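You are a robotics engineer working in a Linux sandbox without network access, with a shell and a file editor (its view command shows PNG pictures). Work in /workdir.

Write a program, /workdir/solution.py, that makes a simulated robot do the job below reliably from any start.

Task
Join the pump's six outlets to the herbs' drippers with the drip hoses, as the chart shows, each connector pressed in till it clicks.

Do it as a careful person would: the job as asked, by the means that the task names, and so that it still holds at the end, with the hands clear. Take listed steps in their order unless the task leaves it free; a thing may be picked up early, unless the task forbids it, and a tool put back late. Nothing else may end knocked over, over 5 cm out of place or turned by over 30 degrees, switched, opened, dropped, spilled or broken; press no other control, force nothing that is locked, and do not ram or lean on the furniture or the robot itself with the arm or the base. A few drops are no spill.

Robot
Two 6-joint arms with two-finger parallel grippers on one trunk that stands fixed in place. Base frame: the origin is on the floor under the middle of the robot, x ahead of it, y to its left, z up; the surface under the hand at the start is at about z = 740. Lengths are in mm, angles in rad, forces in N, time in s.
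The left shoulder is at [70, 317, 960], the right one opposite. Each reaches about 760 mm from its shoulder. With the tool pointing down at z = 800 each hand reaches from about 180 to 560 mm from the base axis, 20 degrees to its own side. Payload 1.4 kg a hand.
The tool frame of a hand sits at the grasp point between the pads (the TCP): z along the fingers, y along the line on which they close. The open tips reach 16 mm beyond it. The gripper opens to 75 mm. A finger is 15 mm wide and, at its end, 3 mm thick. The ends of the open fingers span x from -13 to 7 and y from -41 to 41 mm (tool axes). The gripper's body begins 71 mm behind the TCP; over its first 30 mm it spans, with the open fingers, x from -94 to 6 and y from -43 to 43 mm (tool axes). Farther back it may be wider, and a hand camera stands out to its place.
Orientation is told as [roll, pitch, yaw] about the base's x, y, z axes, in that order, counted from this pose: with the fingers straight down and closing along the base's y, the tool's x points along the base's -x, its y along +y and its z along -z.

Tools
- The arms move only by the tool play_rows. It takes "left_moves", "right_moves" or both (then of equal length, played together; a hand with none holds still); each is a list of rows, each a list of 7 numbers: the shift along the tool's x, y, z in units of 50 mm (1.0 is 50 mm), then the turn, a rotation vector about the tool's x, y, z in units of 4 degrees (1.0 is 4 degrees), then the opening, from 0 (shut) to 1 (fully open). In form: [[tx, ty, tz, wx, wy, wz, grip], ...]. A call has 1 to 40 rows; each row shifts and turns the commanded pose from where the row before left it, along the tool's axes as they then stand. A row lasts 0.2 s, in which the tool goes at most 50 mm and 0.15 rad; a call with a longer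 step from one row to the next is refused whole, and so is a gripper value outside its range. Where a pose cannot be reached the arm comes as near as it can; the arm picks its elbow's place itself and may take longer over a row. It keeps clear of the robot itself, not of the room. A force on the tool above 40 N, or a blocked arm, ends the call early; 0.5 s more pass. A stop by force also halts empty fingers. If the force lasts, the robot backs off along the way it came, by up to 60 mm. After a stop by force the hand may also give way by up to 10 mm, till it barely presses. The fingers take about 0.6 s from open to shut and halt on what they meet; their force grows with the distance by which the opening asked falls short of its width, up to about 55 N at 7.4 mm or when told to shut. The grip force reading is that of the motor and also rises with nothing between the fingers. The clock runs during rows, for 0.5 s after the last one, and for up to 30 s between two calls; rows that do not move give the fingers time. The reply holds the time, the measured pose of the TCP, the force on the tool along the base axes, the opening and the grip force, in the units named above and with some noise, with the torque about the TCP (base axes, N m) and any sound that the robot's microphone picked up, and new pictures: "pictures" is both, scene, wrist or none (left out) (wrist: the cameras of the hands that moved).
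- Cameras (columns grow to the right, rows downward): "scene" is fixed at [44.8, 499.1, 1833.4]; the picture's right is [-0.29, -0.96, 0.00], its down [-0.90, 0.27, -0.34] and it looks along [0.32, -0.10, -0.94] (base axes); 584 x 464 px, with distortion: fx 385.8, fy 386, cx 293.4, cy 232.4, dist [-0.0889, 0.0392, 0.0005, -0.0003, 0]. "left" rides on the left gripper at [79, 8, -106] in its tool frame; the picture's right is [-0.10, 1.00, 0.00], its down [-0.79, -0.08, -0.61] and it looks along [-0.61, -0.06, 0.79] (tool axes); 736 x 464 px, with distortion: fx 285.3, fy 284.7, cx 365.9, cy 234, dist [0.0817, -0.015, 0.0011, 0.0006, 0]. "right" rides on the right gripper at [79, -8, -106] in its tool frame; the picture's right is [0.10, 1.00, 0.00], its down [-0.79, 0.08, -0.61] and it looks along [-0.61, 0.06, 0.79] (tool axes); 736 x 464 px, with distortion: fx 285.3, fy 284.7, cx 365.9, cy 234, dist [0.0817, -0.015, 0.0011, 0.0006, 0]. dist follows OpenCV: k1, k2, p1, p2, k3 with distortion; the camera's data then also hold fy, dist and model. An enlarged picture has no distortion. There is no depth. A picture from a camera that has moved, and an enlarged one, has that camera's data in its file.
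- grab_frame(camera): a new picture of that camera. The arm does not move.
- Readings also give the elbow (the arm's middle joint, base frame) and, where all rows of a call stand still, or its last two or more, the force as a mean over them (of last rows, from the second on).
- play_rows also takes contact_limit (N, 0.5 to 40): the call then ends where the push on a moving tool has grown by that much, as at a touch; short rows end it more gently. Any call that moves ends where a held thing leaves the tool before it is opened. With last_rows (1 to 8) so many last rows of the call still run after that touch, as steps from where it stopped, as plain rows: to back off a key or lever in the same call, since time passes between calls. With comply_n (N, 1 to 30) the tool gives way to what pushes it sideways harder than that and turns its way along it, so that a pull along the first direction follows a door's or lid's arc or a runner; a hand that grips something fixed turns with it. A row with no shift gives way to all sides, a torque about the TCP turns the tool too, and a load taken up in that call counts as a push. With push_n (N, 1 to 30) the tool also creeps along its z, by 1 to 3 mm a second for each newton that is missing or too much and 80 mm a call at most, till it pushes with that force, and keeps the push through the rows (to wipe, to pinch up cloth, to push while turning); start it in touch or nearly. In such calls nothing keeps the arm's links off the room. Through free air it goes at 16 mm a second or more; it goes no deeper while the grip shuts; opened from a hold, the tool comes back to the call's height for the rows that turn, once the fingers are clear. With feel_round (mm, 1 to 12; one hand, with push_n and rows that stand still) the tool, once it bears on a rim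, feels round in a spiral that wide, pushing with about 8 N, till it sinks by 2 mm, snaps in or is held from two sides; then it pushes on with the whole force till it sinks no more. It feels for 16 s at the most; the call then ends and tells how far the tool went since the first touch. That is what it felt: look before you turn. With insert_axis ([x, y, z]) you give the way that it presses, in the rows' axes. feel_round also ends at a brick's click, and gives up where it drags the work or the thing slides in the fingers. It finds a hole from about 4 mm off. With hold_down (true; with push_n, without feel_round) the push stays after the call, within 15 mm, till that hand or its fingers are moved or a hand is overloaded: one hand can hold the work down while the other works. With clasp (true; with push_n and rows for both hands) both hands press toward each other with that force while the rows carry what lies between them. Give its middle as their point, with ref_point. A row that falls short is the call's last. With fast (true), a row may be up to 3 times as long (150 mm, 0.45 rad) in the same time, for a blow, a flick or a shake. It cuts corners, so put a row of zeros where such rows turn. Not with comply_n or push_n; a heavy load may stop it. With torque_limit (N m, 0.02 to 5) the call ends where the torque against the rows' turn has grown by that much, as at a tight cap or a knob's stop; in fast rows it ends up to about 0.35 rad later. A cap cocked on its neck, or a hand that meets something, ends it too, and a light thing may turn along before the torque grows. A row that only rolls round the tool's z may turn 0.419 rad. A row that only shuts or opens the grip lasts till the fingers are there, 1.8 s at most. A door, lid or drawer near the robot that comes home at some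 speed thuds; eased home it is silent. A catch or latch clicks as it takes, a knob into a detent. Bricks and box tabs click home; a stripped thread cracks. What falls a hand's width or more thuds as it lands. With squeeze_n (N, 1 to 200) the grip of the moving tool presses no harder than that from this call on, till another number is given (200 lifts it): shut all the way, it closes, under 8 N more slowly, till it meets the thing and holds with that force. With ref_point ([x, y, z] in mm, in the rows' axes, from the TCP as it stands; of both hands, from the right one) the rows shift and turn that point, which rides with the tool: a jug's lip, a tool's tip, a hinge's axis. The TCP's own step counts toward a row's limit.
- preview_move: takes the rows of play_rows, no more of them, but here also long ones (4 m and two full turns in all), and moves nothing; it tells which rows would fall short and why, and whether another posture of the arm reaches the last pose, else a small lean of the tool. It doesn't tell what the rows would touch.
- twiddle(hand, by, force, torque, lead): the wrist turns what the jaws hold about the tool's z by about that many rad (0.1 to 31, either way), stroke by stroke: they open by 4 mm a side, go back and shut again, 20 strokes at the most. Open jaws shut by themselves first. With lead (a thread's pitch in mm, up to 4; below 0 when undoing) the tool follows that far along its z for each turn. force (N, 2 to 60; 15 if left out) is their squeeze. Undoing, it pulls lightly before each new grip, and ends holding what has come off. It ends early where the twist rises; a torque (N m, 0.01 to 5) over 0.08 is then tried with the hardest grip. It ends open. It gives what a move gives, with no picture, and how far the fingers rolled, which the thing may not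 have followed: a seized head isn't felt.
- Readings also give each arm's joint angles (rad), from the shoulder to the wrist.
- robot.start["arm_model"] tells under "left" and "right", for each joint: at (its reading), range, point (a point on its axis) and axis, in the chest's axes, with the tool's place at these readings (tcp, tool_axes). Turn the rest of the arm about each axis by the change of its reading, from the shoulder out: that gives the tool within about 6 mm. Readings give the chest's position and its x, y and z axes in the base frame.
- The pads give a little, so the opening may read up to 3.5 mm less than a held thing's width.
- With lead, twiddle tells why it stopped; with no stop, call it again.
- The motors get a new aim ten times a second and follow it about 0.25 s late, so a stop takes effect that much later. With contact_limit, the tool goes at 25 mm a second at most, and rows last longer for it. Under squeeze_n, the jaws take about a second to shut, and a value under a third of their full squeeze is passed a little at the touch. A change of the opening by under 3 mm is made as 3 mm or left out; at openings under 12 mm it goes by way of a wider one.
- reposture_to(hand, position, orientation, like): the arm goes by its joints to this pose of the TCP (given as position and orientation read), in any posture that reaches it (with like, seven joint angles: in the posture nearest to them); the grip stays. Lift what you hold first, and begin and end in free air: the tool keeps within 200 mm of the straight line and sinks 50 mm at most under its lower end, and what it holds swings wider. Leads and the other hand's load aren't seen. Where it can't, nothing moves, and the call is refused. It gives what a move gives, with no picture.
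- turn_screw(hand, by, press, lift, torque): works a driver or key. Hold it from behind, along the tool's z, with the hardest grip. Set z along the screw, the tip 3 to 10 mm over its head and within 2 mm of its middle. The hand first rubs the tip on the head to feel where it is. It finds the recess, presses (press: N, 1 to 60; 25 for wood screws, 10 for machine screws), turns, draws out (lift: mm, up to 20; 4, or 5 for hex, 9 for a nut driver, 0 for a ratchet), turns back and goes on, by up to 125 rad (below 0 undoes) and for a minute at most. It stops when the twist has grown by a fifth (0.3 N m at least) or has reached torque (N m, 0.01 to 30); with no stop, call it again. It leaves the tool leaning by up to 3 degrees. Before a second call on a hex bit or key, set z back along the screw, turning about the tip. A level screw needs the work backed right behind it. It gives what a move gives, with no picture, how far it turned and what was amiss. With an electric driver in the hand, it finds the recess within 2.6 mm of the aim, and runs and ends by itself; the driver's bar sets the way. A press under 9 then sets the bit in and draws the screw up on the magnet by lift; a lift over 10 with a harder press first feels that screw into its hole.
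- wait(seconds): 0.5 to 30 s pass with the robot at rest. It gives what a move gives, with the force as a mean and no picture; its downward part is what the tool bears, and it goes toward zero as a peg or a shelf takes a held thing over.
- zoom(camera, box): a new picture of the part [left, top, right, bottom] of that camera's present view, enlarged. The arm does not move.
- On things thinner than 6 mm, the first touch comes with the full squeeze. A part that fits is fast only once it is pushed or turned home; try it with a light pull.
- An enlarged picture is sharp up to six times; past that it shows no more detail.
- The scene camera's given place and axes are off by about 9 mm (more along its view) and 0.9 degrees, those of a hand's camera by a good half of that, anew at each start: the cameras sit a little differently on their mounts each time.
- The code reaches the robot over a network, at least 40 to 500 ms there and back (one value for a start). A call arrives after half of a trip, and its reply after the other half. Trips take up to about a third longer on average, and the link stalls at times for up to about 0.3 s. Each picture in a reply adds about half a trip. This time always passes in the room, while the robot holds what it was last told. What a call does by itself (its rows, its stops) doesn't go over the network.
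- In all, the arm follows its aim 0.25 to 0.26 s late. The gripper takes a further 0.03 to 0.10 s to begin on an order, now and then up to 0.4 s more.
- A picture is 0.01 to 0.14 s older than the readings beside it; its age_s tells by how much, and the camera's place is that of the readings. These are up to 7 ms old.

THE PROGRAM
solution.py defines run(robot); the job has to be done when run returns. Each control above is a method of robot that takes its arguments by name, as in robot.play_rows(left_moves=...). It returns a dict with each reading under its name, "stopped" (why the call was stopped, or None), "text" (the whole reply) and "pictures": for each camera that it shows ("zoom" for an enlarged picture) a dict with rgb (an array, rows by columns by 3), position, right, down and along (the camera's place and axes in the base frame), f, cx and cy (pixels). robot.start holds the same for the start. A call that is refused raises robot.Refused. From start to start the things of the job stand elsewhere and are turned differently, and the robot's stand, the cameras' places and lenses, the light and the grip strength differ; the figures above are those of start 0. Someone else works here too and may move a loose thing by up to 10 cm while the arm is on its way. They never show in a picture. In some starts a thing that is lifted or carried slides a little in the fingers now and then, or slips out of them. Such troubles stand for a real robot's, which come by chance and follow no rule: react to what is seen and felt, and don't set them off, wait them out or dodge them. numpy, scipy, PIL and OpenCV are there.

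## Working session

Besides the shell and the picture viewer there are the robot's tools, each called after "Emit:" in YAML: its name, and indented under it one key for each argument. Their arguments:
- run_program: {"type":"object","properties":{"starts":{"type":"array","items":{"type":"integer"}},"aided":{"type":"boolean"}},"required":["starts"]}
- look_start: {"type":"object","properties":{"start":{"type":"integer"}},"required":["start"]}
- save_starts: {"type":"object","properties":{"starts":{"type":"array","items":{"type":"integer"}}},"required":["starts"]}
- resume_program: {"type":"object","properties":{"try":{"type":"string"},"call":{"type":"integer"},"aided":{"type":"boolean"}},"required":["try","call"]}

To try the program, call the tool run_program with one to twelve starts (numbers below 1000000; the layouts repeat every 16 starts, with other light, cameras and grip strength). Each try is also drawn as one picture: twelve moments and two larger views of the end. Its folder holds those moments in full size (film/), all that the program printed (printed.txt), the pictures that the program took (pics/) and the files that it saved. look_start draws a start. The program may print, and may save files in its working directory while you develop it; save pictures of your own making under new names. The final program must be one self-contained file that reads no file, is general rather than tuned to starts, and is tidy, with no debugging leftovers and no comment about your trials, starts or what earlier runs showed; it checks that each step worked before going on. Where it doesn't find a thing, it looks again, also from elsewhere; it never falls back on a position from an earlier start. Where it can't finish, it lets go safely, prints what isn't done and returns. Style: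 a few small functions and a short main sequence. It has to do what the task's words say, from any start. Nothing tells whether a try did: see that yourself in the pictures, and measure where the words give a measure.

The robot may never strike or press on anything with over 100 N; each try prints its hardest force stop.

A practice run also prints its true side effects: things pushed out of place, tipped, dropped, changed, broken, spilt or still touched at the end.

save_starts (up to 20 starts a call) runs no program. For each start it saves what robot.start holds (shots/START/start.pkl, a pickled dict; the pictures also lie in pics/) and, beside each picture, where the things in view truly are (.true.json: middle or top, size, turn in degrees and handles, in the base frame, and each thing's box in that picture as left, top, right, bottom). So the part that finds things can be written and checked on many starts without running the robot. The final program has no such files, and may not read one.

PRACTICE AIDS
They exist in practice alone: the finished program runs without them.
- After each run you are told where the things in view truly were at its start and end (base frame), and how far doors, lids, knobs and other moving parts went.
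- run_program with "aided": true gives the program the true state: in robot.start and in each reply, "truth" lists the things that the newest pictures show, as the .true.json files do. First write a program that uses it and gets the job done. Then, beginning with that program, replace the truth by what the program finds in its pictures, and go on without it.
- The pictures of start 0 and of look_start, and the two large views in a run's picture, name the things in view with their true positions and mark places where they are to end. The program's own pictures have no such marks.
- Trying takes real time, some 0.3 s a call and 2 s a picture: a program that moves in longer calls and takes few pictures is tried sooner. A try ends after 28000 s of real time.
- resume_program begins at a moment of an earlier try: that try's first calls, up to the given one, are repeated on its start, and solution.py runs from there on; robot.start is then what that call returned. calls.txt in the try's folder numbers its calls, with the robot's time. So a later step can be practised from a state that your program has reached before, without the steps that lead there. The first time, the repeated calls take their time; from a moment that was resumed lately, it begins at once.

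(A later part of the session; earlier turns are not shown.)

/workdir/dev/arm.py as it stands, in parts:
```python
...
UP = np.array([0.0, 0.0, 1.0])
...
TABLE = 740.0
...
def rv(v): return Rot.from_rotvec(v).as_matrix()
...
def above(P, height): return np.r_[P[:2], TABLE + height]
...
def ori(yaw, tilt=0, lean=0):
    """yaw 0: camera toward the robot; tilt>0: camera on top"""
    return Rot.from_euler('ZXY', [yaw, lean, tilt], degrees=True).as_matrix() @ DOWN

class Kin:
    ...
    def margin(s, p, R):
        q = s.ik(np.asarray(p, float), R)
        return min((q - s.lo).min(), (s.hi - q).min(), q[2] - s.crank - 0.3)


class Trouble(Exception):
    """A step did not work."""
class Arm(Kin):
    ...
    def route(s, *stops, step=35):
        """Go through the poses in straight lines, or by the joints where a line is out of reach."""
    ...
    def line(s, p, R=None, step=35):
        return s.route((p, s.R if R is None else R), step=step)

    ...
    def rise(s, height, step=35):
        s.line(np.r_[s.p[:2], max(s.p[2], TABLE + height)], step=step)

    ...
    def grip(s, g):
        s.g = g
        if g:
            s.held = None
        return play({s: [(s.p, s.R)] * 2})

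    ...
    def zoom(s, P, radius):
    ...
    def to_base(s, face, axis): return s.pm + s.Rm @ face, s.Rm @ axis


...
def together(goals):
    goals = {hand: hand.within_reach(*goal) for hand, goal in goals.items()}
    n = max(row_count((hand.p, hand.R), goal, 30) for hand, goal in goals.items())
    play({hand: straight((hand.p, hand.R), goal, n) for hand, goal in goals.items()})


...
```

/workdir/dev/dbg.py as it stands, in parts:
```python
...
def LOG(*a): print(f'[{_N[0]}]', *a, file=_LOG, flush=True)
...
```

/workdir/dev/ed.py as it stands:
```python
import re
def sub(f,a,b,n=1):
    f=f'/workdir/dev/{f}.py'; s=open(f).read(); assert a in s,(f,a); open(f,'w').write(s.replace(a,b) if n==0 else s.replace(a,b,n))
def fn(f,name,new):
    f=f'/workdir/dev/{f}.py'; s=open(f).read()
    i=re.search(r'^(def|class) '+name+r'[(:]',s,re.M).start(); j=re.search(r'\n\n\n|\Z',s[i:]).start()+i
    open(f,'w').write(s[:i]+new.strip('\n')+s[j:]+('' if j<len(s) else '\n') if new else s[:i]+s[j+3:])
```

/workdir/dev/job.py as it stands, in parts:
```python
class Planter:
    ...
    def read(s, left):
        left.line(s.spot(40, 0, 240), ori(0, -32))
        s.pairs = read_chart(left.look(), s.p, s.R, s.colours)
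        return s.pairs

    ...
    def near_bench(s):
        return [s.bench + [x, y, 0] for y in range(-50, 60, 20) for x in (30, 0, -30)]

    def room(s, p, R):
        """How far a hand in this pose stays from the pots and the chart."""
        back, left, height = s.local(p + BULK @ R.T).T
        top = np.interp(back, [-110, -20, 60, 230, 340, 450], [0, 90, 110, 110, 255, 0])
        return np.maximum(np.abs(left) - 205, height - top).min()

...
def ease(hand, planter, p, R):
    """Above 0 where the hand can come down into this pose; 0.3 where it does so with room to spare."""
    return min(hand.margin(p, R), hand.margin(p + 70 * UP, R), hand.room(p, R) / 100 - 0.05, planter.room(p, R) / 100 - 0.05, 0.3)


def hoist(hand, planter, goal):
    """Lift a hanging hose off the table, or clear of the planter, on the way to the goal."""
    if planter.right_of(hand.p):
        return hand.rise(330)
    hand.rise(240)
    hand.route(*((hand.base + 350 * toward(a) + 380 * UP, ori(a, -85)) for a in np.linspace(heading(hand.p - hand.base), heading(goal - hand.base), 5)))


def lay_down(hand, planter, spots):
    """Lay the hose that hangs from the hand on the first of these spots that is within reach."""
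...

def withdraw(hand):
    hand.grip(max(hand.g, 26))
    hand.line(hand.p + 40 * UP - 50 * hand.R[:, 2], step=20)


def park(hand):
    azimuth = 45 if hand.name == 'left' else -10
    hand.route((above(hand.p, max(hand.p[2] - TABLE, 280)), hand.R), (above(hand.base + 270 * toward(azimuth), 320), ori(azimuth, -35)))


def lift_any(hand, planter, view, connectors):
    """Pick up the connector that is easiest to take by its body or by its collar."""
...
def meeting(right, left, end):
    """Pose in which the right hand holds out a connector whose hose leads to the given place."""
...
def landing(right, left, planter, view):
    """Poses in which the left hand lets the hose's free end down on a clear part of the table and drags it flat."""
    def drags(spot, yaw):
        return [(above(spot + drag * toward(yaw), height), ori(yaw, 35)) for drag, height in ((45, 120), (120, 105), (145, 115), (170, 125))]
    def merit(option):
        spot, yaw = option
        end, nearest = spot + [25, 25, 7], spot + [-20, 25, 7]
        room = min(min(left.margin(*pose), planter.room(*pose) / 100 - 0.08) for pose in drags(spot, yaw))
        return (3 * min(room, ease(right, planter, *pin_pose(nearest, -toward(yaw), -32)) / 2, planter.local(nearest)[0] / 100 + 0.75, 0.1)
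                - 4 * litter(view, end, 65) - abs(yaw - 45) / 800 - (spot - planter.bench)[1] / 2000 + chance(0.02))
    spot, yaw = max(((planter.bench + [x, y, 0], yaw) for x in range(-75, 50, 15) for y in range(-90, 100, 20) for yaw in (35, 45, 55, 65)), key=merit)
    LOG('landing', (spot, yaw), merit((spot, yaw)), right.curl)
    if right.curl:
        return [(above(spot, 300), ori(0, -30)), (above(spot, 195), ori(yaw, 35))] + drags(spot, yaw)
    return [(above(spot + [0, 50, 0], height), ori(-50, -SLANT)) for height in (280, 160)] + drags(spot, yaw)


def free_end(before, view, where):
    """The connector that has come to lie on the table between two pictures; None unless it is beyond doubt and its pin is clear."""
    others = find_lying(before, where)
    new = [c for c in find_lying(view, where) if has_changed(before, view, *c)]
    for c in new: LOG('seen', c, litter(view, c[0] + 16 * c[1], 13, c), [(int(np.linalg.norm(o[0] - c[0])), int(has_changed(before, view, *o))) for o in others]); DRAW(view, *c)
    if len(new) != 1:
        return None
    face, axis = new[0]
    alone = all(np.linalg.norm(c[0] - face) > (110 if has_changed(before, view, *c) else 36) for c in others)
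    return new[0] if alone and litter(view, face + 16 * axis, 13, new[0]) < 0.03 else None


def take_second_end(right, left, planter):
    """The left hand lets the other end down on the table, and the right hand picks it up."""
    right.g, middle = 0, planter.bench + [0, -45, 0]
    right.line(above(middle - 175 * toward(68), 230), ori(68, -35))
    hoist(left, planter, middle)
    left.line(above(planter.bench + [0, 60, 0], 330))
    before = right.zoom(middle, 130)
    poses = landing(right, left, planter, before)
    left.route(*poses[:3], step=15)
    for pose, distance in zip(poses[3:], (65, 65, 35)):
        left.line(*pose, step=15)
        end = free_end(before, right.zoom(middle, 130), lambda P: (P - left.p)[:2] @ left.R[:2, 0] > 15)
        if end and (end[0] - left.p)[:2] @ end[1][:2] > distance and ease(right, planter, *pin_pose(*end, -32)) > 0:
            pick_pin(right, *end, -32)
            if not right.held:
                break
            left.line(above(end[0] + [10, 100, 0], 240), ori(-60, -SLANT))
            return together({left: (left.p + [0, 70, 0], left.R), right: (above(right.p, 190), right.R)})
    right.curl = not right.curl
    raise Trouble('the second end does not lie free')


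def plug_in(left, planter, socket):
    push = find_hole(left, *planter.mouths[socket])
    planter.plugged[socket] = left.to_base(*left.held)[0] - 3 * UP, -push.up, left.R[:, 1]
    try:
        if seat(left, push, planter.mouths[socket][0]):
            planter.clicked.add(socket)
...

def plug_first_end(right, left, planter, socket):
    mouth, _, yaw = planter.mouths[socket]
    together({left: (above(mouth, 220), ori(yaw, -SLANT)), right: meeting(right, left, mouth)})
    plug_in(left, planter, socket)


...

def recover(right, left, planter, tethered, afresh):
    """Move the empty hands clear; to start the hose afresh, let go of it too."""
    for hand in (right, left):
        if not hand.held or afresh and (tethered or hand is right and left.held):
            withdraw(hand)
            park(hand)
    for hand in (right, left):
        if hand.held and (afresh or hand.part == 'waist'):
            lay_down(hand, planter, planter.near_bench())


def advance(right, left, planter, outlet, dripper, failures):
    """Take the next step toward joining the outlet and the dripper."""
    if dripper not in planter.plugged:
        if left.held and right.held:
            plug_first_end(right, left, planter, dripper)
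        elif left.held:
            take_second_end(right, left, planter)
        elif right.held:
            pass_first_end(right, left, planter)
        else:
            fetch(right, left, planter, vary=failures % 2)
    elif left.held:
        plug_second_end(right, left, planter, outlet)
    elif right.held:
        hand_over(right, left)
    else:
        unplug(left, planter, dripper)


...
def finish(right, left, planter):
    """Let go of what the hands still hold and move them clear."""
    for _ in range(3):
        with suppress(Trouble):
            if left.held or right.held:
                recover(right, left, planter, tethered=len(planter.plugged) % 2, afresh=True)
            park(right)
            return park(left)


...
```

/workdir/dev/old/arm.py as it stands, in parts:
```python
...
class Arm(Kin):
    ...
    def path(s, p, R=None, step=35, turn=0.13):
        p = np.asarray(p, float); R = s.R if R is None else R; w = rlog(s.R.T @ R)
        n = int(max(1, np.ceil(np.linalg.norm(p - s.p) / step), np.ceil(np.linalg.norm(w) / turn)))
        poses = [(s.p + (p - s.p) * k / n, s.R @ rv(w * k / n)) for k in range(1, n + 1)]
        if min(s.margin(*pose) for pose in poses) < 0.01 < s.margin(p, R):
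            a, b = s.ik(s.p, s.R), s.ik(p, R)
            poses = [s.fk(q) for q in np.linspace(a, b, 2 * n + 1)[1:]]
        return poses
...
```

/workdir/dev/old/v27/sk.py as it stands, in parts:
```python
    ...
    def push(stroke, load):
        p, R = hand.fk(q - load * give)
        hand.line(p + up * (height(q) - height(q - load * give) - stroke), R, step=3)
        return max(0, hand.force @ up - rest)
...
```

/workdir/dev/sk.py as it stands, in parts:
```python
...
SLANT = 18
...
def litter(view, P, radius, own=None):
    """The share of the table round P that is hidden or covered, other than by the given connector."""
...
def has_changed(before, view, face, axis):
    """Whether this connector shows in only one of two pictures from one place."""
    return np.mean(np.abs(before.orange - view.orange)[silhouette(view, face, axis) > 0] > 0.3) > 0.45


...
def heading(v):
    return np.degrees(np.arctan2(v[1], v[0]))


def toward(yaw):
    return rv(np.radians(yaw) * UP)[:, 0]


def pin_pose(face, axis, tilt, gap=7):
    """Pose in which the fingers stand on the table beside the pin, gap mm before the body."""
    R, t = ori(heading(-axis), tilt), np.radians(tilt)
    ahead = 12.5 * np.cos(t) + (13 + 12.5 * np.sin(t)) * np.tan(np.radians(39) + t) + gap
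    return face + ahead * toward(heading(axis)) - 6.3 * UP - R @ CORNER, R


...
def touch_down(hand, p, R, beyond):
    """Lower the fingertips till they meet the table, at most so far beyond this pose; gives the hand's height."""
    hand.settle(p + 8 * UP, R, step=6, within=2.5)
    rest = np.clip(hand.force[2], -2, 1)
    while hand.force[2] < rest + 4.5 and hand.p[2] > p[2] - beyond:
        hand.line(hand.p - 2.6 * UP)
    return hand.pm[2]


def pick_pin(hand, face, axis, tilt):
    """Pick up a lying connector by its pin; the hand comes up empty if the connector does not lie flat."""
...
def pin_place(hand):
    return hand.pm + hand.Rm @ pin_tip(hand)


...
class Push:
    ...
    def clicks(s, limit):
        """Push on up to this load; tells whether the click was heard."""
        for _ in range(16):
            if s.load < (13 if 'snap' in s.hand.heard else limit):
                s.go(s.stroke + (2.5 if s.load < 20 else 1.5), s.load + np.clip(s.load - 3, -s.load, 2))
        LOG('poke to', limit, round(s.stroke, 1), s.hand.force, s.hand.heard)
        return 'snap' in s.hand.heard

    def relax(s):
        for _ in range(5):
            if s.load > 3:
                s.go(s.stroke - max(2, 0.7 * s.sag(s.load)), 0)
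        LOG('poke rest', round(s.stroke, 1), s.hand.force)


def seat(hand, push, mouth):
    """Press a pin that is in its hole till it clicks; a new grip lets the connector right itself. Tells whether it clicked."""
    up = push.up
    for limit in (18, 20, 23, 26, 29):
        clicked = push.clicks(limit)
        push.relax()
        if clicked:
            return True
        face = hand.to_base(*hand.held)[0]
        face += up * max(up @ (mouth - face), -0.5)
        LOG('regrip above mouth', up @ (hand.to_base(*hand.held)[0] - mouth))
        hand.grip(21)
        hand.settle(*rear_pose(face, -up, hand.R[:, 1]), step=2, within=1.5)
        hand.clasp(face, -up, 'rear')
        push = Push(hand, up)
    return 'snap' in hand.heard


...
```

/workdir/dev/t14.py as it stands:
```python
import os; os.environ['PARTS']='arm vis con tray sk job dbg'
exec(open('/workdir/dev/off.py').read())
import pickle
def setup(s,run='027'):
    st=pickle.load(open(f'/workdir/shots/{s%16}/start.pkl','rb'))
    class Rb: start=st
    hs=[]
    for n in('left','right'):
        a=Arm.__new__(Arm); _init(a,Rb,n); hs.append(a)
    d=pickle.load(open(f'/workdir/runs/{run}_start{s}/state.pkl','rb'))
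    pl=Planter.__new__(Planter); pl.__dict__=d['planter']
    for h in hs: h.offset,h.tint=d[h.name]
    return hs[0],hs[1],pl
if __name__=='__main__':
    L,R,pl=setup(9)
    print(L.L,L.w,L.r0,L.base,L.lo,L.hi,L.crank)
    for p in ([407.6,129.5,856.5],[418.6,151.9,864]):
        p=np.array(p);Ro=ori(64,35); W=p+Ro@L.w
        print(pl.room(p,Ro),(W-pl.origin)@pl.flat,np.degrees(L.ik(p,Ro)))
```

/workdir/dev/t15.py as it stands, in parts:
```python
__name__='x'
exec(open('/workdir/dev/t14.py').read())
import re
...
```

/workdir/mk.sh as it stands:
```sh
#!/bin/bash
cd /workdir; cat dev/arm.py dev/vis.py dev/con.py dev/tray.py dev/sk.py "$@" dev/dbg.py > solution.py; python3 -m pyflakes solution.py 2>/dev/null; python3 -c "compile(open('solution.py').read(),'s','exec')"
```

View /workdir/tmp/m.jpg

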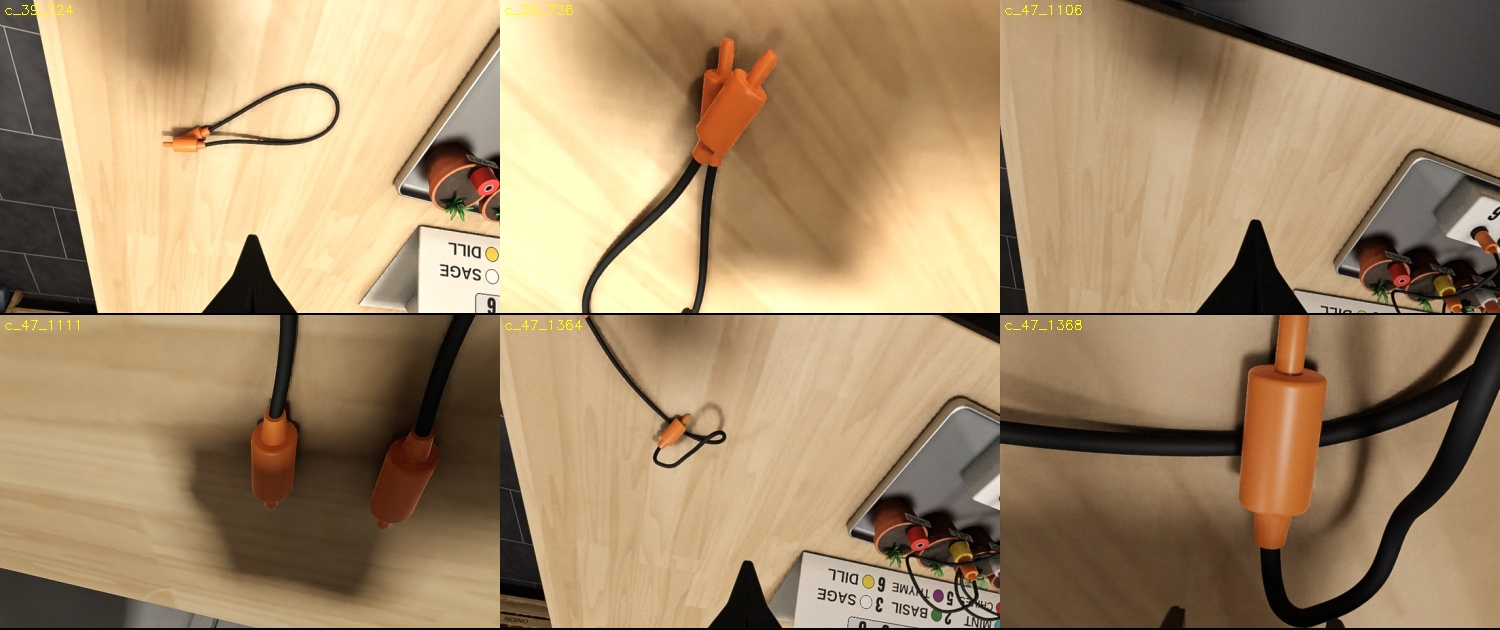

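```bash
cd /workdir && cat > /tmp/e.py <<'E'
import sys; sys.path.insert(0,'/workdir/dev')
from ed import *
sub('sk','''    while hand.force[2] < rest + 4.5 and hand.p[2] > p[2] - beyond:
        hand.line(hand.p - 2.6 * UP)
''','''    with suppress(Trouble):
        while hand.force[2] < rest + 4.5 and hand.p[2] > p[2] - beyond:
            hand.line(hand.p - 2.6 * UP, step=1.4)
''')
sub('sk','''        LOG('poke to', limit, round(s.stroke, 1), s.hand.force, s.hand.heard)
        return 'snap' in s.hand.heard
''','''        LOG('poke to', limit, round(s.stroke, 1), s.hand.force, s.hand.heard)
        return 'snap' in s.hand.heard

    def wiggle(s):
        """Twist the connector to and fro and press it round in a small circle, which frees a pin that jams."""
        hand, lever = s.hand, s.hand.pm - pin_place(s.hand)
        def pose(phase):
            twist = rv(0.14 * np.sin(np.radians(2 * phase)) * s.up)
            return hand.p + twist @ lever - lever + 2 * toward(phase), twist @ hand.R
        hand.route(*map(pose, range(30, 361, 30)), (hand.p, hand.R))
        s.load = max(0, hand.force @ s.up - 1)
        LOG('wiggled', hand.force, hand.heard)
''')
sub('sk','''    for limit in (18, 20, 23, 26, 29):
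        clicked = push.clicks(limit)
        push.relax()
        if clicked:
            return True
''','''    for limit in (16, 18, 20, 23, 26, 20, 29):
        if not push.clicks(limit):
            push.wiggle()
            push.clicks(limit)
        push.relax()
        if 'snap' in hand.heard:
            return True
''')
fn('job','withdraw','''
def withdraw(hand):
    """Let go and draw the fingers back, or forward where there is no room behind."""
    hand.grip(max(hand.g, 26))
    ways = (hand.p + 40 * UP + way for way in (-50 * hand.R[:, 2], [20, 0, 0]))
    hand.line(max(ways, key=lambda p: min(hand.room(p, hand.R), 100 * hand.margin(p, hand.R), 8)), step=20)
''')
sub('job','''    if right.curl:
        return [(above(spot, 300), ori(0, -30)), (above(spot, 195), ori(yaw, 35))] + drags(spot, yaw)
    return [(above(spot + [0, 50, 0], height), ori(-50, -SLANT)) for height in (280, 160)] + drags(spot, yaw)
''','''    if right.curl:
        return spot, [(above(spot, 325), ori(0, -30)), (above(spot, 300), ori(0, -30)), (above(spot, 195), ori(yaw, 35))] + drags(spot, yaw)
    return spot, [(above(spot + [0, 50, 0], height), ori(turn, -SLANT)) for height, turn in ((330, 0), (325, -50), (160, -50))] + drags(spot, yaw)
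''')
sub('job','''    """The connector that has come to lie on the table between two pictures; None unless it is beyond doubt and its pin is clear."""''','''    """The connector that has come to lie on the table between two pictures; None unless it is beyond doubt."""''')
sub('job','''    if len(new) != 1:
        return None
    face, axis = new[0]
    alone = all(np.linalg.norm(c[0] - face) > (110 if has_changed(before, view, *c) else 36) for c in others)
    return new[0] if alone and litter(view, face + 16 * axis, 13, new[0]) < 0.03 else None
''','''    if len(new) == 1 and all(np.linalg.norm(c[0] - new[0][0]) > (110 if has_changed(before, view, *c) else 36) for c in others):
        return new[0]
    return None


def turn_out(right, planter, view, end, spot):
    """Lay a connector on the spot with its pin toward the right arm; gives its new pose."""
    lift_any(right, planter, view, [end])
    face, axis = right.held
    def pose(yaw):
        R = rv(np.radians(yaw - heading(-right.R @ axis)) * UP) @ right.R
        return np.r_[(spot - R @ face)[:2], right.p[2] - 39], R
    p, R = max(map(pose, (65, 45, 90, 115)), key=lambda pose: min(ease(right, planter, *pose), 0.1))
    right.route((p + 40 * UP, R), (p, R), step=15)
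    end = right.to_base(face, axis)
    right.grip(28)
    right.rise(110)
    return end
''')
fn('job','take_second_end','''
def take_second_end(right, left, planter):
    """The left hand lets the other end down on the table, and the right hand picks it up."""
    right.g, middle = 0, planter.bench + [0, -45, 0]
    right.line(above(middle - 175 * toward(68), 230), ori(68, -35))
    hoist(left, planter, middle)
    left.line(above(planter.bench + [0, 60, 0], 330))
    before = right.zoom(middle, 130)
    spot, poses = landing(right, left, planter, before)
    right.curl = not right.curl
    left.route(*poses[:-3], step=15)
    for pose, distance in zip(poses[-3:], (65, 65, 35)):
        left.line(*pose, step=15)
        view = right.zoom(middle, 130)
        end = free_end(before, view, lambda P: (P - left.p)[:2] @ left.R[:2, 0] > 15)
        if (end and (end[0] - left.p)[:2] @ end[1][:2] > distance and ease(right, planter, *pin_pose(*end, -32)) > 0.05
                and litter(view, end[0] + 16 * end[1], 13, end) < 0.03):
            break
    else:
        end = end and turn_out(right, planter, view, end, spot)
    if end:
        pick_pin(right, *end, -32)
    if not right.held:
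        raise Trouble('the second end does not lie free')
    left.line(above(end[0] + [10, 100, 0], 240), ori(-60, -SLANT))
    together({left: (left.p + [0, 70, 0], left.R), right: (above(right.p, 190), right.R)})
''')
fn('job','plug_first_end','''
def plug_first_end(right, left, planter, socket, failures):
    """The right hand keeps the rest of the hose out of the way, differently after each failure."""
    mouth, _, yaw = planter.mouths[socket]
    p, R = meeting(right, left, mouth)
    together({left: (above(mouth, 220), ori(yaw, -SLANT)), right: (p + ([0, 0, 0], [0, 0, 70], [-30, 25, 10])[failures % 3], R)})
    plug_in(left, planter, socket)
''')
sub('job','plug_first_end(right, left, planter, dripper)','plug_first_end(right, left, planter, dripper, failures)')
fn('job','recover','''
def recover(right, left, planter, tethered, afresh):
    """Move the empty hands clear; to go back a step, let go of one end of the hose too."""
    if afresh and right.held and left.held:
        left.rise(330)
        right.grip(26)
        afresh = False
    for hand in (right, left):
        if not hand.held or afresh and tethered:
            withdraw(hand)
            park(hand)
    for hand in (right, left):
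        if hand.held and (afresh or hand.part == 'waist'):
            lay_down(hand, planter, planter.near_bench())
''')
E
python3 /tmp/e.py; cat > dev/t36.py <<'E'
import sys; sys.argv=sys.argv[:1]
exec(open('/workdir/dev/t15.py').read())
left,right,planter=setup(47,'042')
def play(plans):
    for k,(p,R) in enumerate(plans[left]):
        if k%6==0: print(k,p.round(),'z',R[:,2].round(2),'x',R[:,0].round(2),round(left.margin(p,R),2))
for spot in ([330,-165,740.],[355,-238,740.]):
  spot=np.array(spot);yaw=55
  for ps in ([(above(spot, 325), ori(0, -30)), (above(spot, 300), ori(0, -30)), (above(spot, 195), ori(yaw, 35))],[(above(spot + [0, 50, 0], height), ori(turn, -SLANT)) for height, turn in ((330, 0), (325, -50), (160, -50))]):
    left.p,left.R=above(spot+[0,150,0],330),ori(66,32); print()
    left.route(*ps,(above(spot + 45 * toward(yaw), 120), ori(yaw, 35)),step=15)
E
python3 dev/t36.py
```

```text
0 [ 330.  -27. 1070.] z [-0.16 -0.44 -0.88] x [-0.44 -0.77  0.47] 0.06
6 [ 330.  -96. 1067.] z [ 0.24 -0.27 -0.93] x [-0.82 -0.56 -0.05] 0.09
12 [ 330. -165. 1065.] z [ 0.63 -0.27 -0.73] x [-0.78 -0.18 -0.6 ] 0.12
18 [ 329. -167. 1024.] z [ 0.54 -0.23 -0.81] x [-0.84 -0.19 -0.5 ] 0.1
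24 [ 327. -171.  997.] z [ 0.39 -0.26 -0.88] x [-0.91 -0.29 -0.31] 0.13
30 [ 324. -172.  975.] z [ 0.23 -0.29 -0.93] x [-0.92 -0.38 -0.11] 0.17
36 [ 323. -172.  958.] z [ 0.07 -0.32 -0.94] x [-0.87 -0.48  0.1 ] 0.2
42 [ 323. -170.  946.] z [-0.09 -0.37 -0.92] x [-0.77 -0.57  0.3 ] 0.24
48 [ 326. -168.  938.] z [-0.24 -0.43 -0.87] x [-0.6  -0.64  0.48] 0.27
54 [ 339. -153.  910.] z [-0.33 -0.47 -0.82] x [-0.47 -0.67  0.57] 0.29

0 [ 330.  -23. 1070.] z [-0.18 -0.45 -0.88] x [-0.44 -0.76  0.48] 0.04
6 [ 330.  -69. 1070.] z [ 0.14 -0.29 -0.95] x [-0.85 -0.53  0.04] 0.03
12 [ 330. -115. 1070.] z [ 0.48 -0.27 -0.84] x [-0.88 -0.12 -0.46] 0.19
18 [ 330. -115. 1066.] z [ 0.37 -0.4  -0.84] x [-0.69  0.48 -0.54] 0.13
24 [ 330. -115. 1005.] z [ 0.28 -0.36 -0.89] x [-0.58  0.68 -0.45] 0.32
30 [ 330. -115.  915.] z [ 0.21 -0.25 -0.94] x [-0.61  0.72 -0.33] 0.46
36 [ 326. -116.  891.] z [ 0.14 -0.25 -0.96] x [-0.75  0.61 -0.27] 0.47
42 [ 323. -118.  880.] z [ 0.05 -0.27 -0.96] x [-0.91  0.39 -0.16] 0.48
48 [ 322. -122.  872.] z [-0.04 -0.3  -0.95] x [-0.99  0.16 -0.01] 0.49
54 [ 325. -125.  868.] z [-0.12 -0.33 -0.94] x [-0.98 -0.09  0.16] 0.5
60 [ 331. -128.  865.] z [-0.2  -0.37 -0.91] x [-0.89 -0.32  0.32] 0.51
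66 [ 342. -129.  862.] z [-0.27 -0.42 -0.87] x [-0.71 -0.52  0.47] 0.52
72 [ 356. -128.  860.] z [-0.33 -0.47 -0.82] x [-0.47 -0.67  0.57] 0.37

0 [ 355.  -88. 1070.] z [-0.22 -0.48 -0.85] x [-0.34 -0.77  0.53] -0.1
6 [ 355. -106. 1056.] z [-0.1  -0.44 -0.89] x [-0.54 -0.73  0.42] 0.01
12 [ 357. -125. 1046.] z [ 0.03 -0.42 -0.91] x [-0.69 -0.67  0.28] 0.07
18 [ 360. -145. 1040.] z [ 0.17 -0.41 -0.9 ] x [-0.79 -0.6   0.12] 0.08
24 [ 362. -165. 1038.] z [ 0.3  -0.4  -0.86] x [-0.85 -0.52 -0.05] 0.09
30 [ 363. -186. 1040.] z [ 0.42 -0.41 -0.81] x [-0.86 -0.45 -0.22] 0.1
36 [ 362. -207. 1047.] z [ 0.54 -0.42 -0.73] x [-0.83 -0.4  -0.39] 0.11
42 [ 359. -226. 1057.] z [ 0.64 -0.42 -0.64] x [-0.77 -0.35 -0.53] 0.12
48 [ 355. -238. 1040.] z [ 0.68 -0.39 -0.62] x [-0.73 -0.29 -0.62] 0.09
54 [ 355. -244. 1016.] z [ 0.58 -0.43 -0.69] x [-0.81 -0.34 -0.47] 0.09
60 [ 353. -249.  992.] z [ 0.45 -0.47 -0.76] x [-0.88 -0.39 -0.28] 0.08
66 [ 351. -250.  972.] z [ 0.3  -0.51 -0.8 ] x [-0.9  -0.43 -0.06] 0.08
72 [ 350. -249.  956.] z [ 0.15 -0.55 -0.82] x [-0.87 -0.48  0.16] 0.08
78 [ 351. -246.  944.] z [ 0.   -0.58 -0.81] x [-0.78 -0.51  0.37] 0.07
84 [ 353. -240.  937.] z [-0.14 -0.62 -0.77] x [-0.63 -0.54  0.55] 0.07
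90 [ 372. -213.  885.] z [-0.22 -0.58 -0.78] x [-0.55 -0.59  0.6 ] 0.09

0 [ 355.  -88. 1070.] z [-0.22 -0.48 -0.85] x [-0.34 -0.77  0.53] -0.1
6 [ 352. -102. 1061.] z [-0.1  -0.45 -0.89] x [-0.55 -0.72  0.42] -0.0
12 [ 352. -117. 1054.] z [ 0.02 -0.42 -0.91] x [-0.72 -0.63  0.28] 0.06
18 [ 352. -133. 1051.] z [ 0.15 -0.41 -0.9 ] x [-0.84 -0.54  0.11] 0.07
24 [ 354. -149. 1052.] z [ 0.27 -0.41 -0.87] x [-0.9  -0.44 -0.08] 0.08
30 [ 355. -165. 1056.] z [ 0.39 -0.41 -0.82] x [-0.9  -0.34 -0.26] 0.08
36 [ 355. -180. 1064.] z [ 0.51 -0.42 -0.75] x [-0.86 -0.25 -0.44] 0.09
42 [ 355. -188. 1068.] z [ 0.52 -0.5  -0.69] x [-0.77  0.08 -0.64] 0.15
48 [ 355. -188. 1050.] z [ 0.41 -0.58 -0.71] x [-0.48  0.52 -0.7 ] 0.15
54 [ 355. -188.  960.] z [ 0.34 -0.46 -0.82] x [-0.54  0.62 -0.57] 0.2
60 [ 354. -188.  897.] z [ 0.27 -0.38 -0.88] x [-0.61  0.64 -0.46] 0.11
66 [ 350. -191.  885.] z [ 0.19 -0.4  -0.9 ] x [-0.8   0.46 -0.37] 0.1
72 [ 348. -195.  875.] z [ 0.11 -0.42 -0.9 ] x [-0.94  0.26 -0.23] 0.09
78 [ 349. -198.  869.] z [ 0.03 -0.44 -0.9 ] x [-1.    0.05 -0.05] 0.08
84 [ 353. -201.  866.] z [-0.05 -0.47 -0.88] x [-0.98 -0.16  0.15] 0.07
90 [ 360. -202.  864.] z [-0.13 -0.5  -0.86] x [-0.87 -0.36  0.34] 0.06
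96 [ 372. -202.  862.] z [-0.2  -0.53 -0.82] x [-0.69 -0.52  0.5 ] 0.06
```

```bash
cd /workdir && cat > /tmp/e.py <<'E'
import sys; sys.path.insert(0,'/workdir/dev')
from ed import *
sub('job','''    if afresh and right.held and left.held:
        left.rise(330)
''','''    if right.held and left.held and (afresh or right.part == 'waist'):
        left.rise(right.p[2] - TABLE + 130)
''')
E
python3 /tmp/e.py; ./mk.sh dev/job.py
```

```text
(no output)
```

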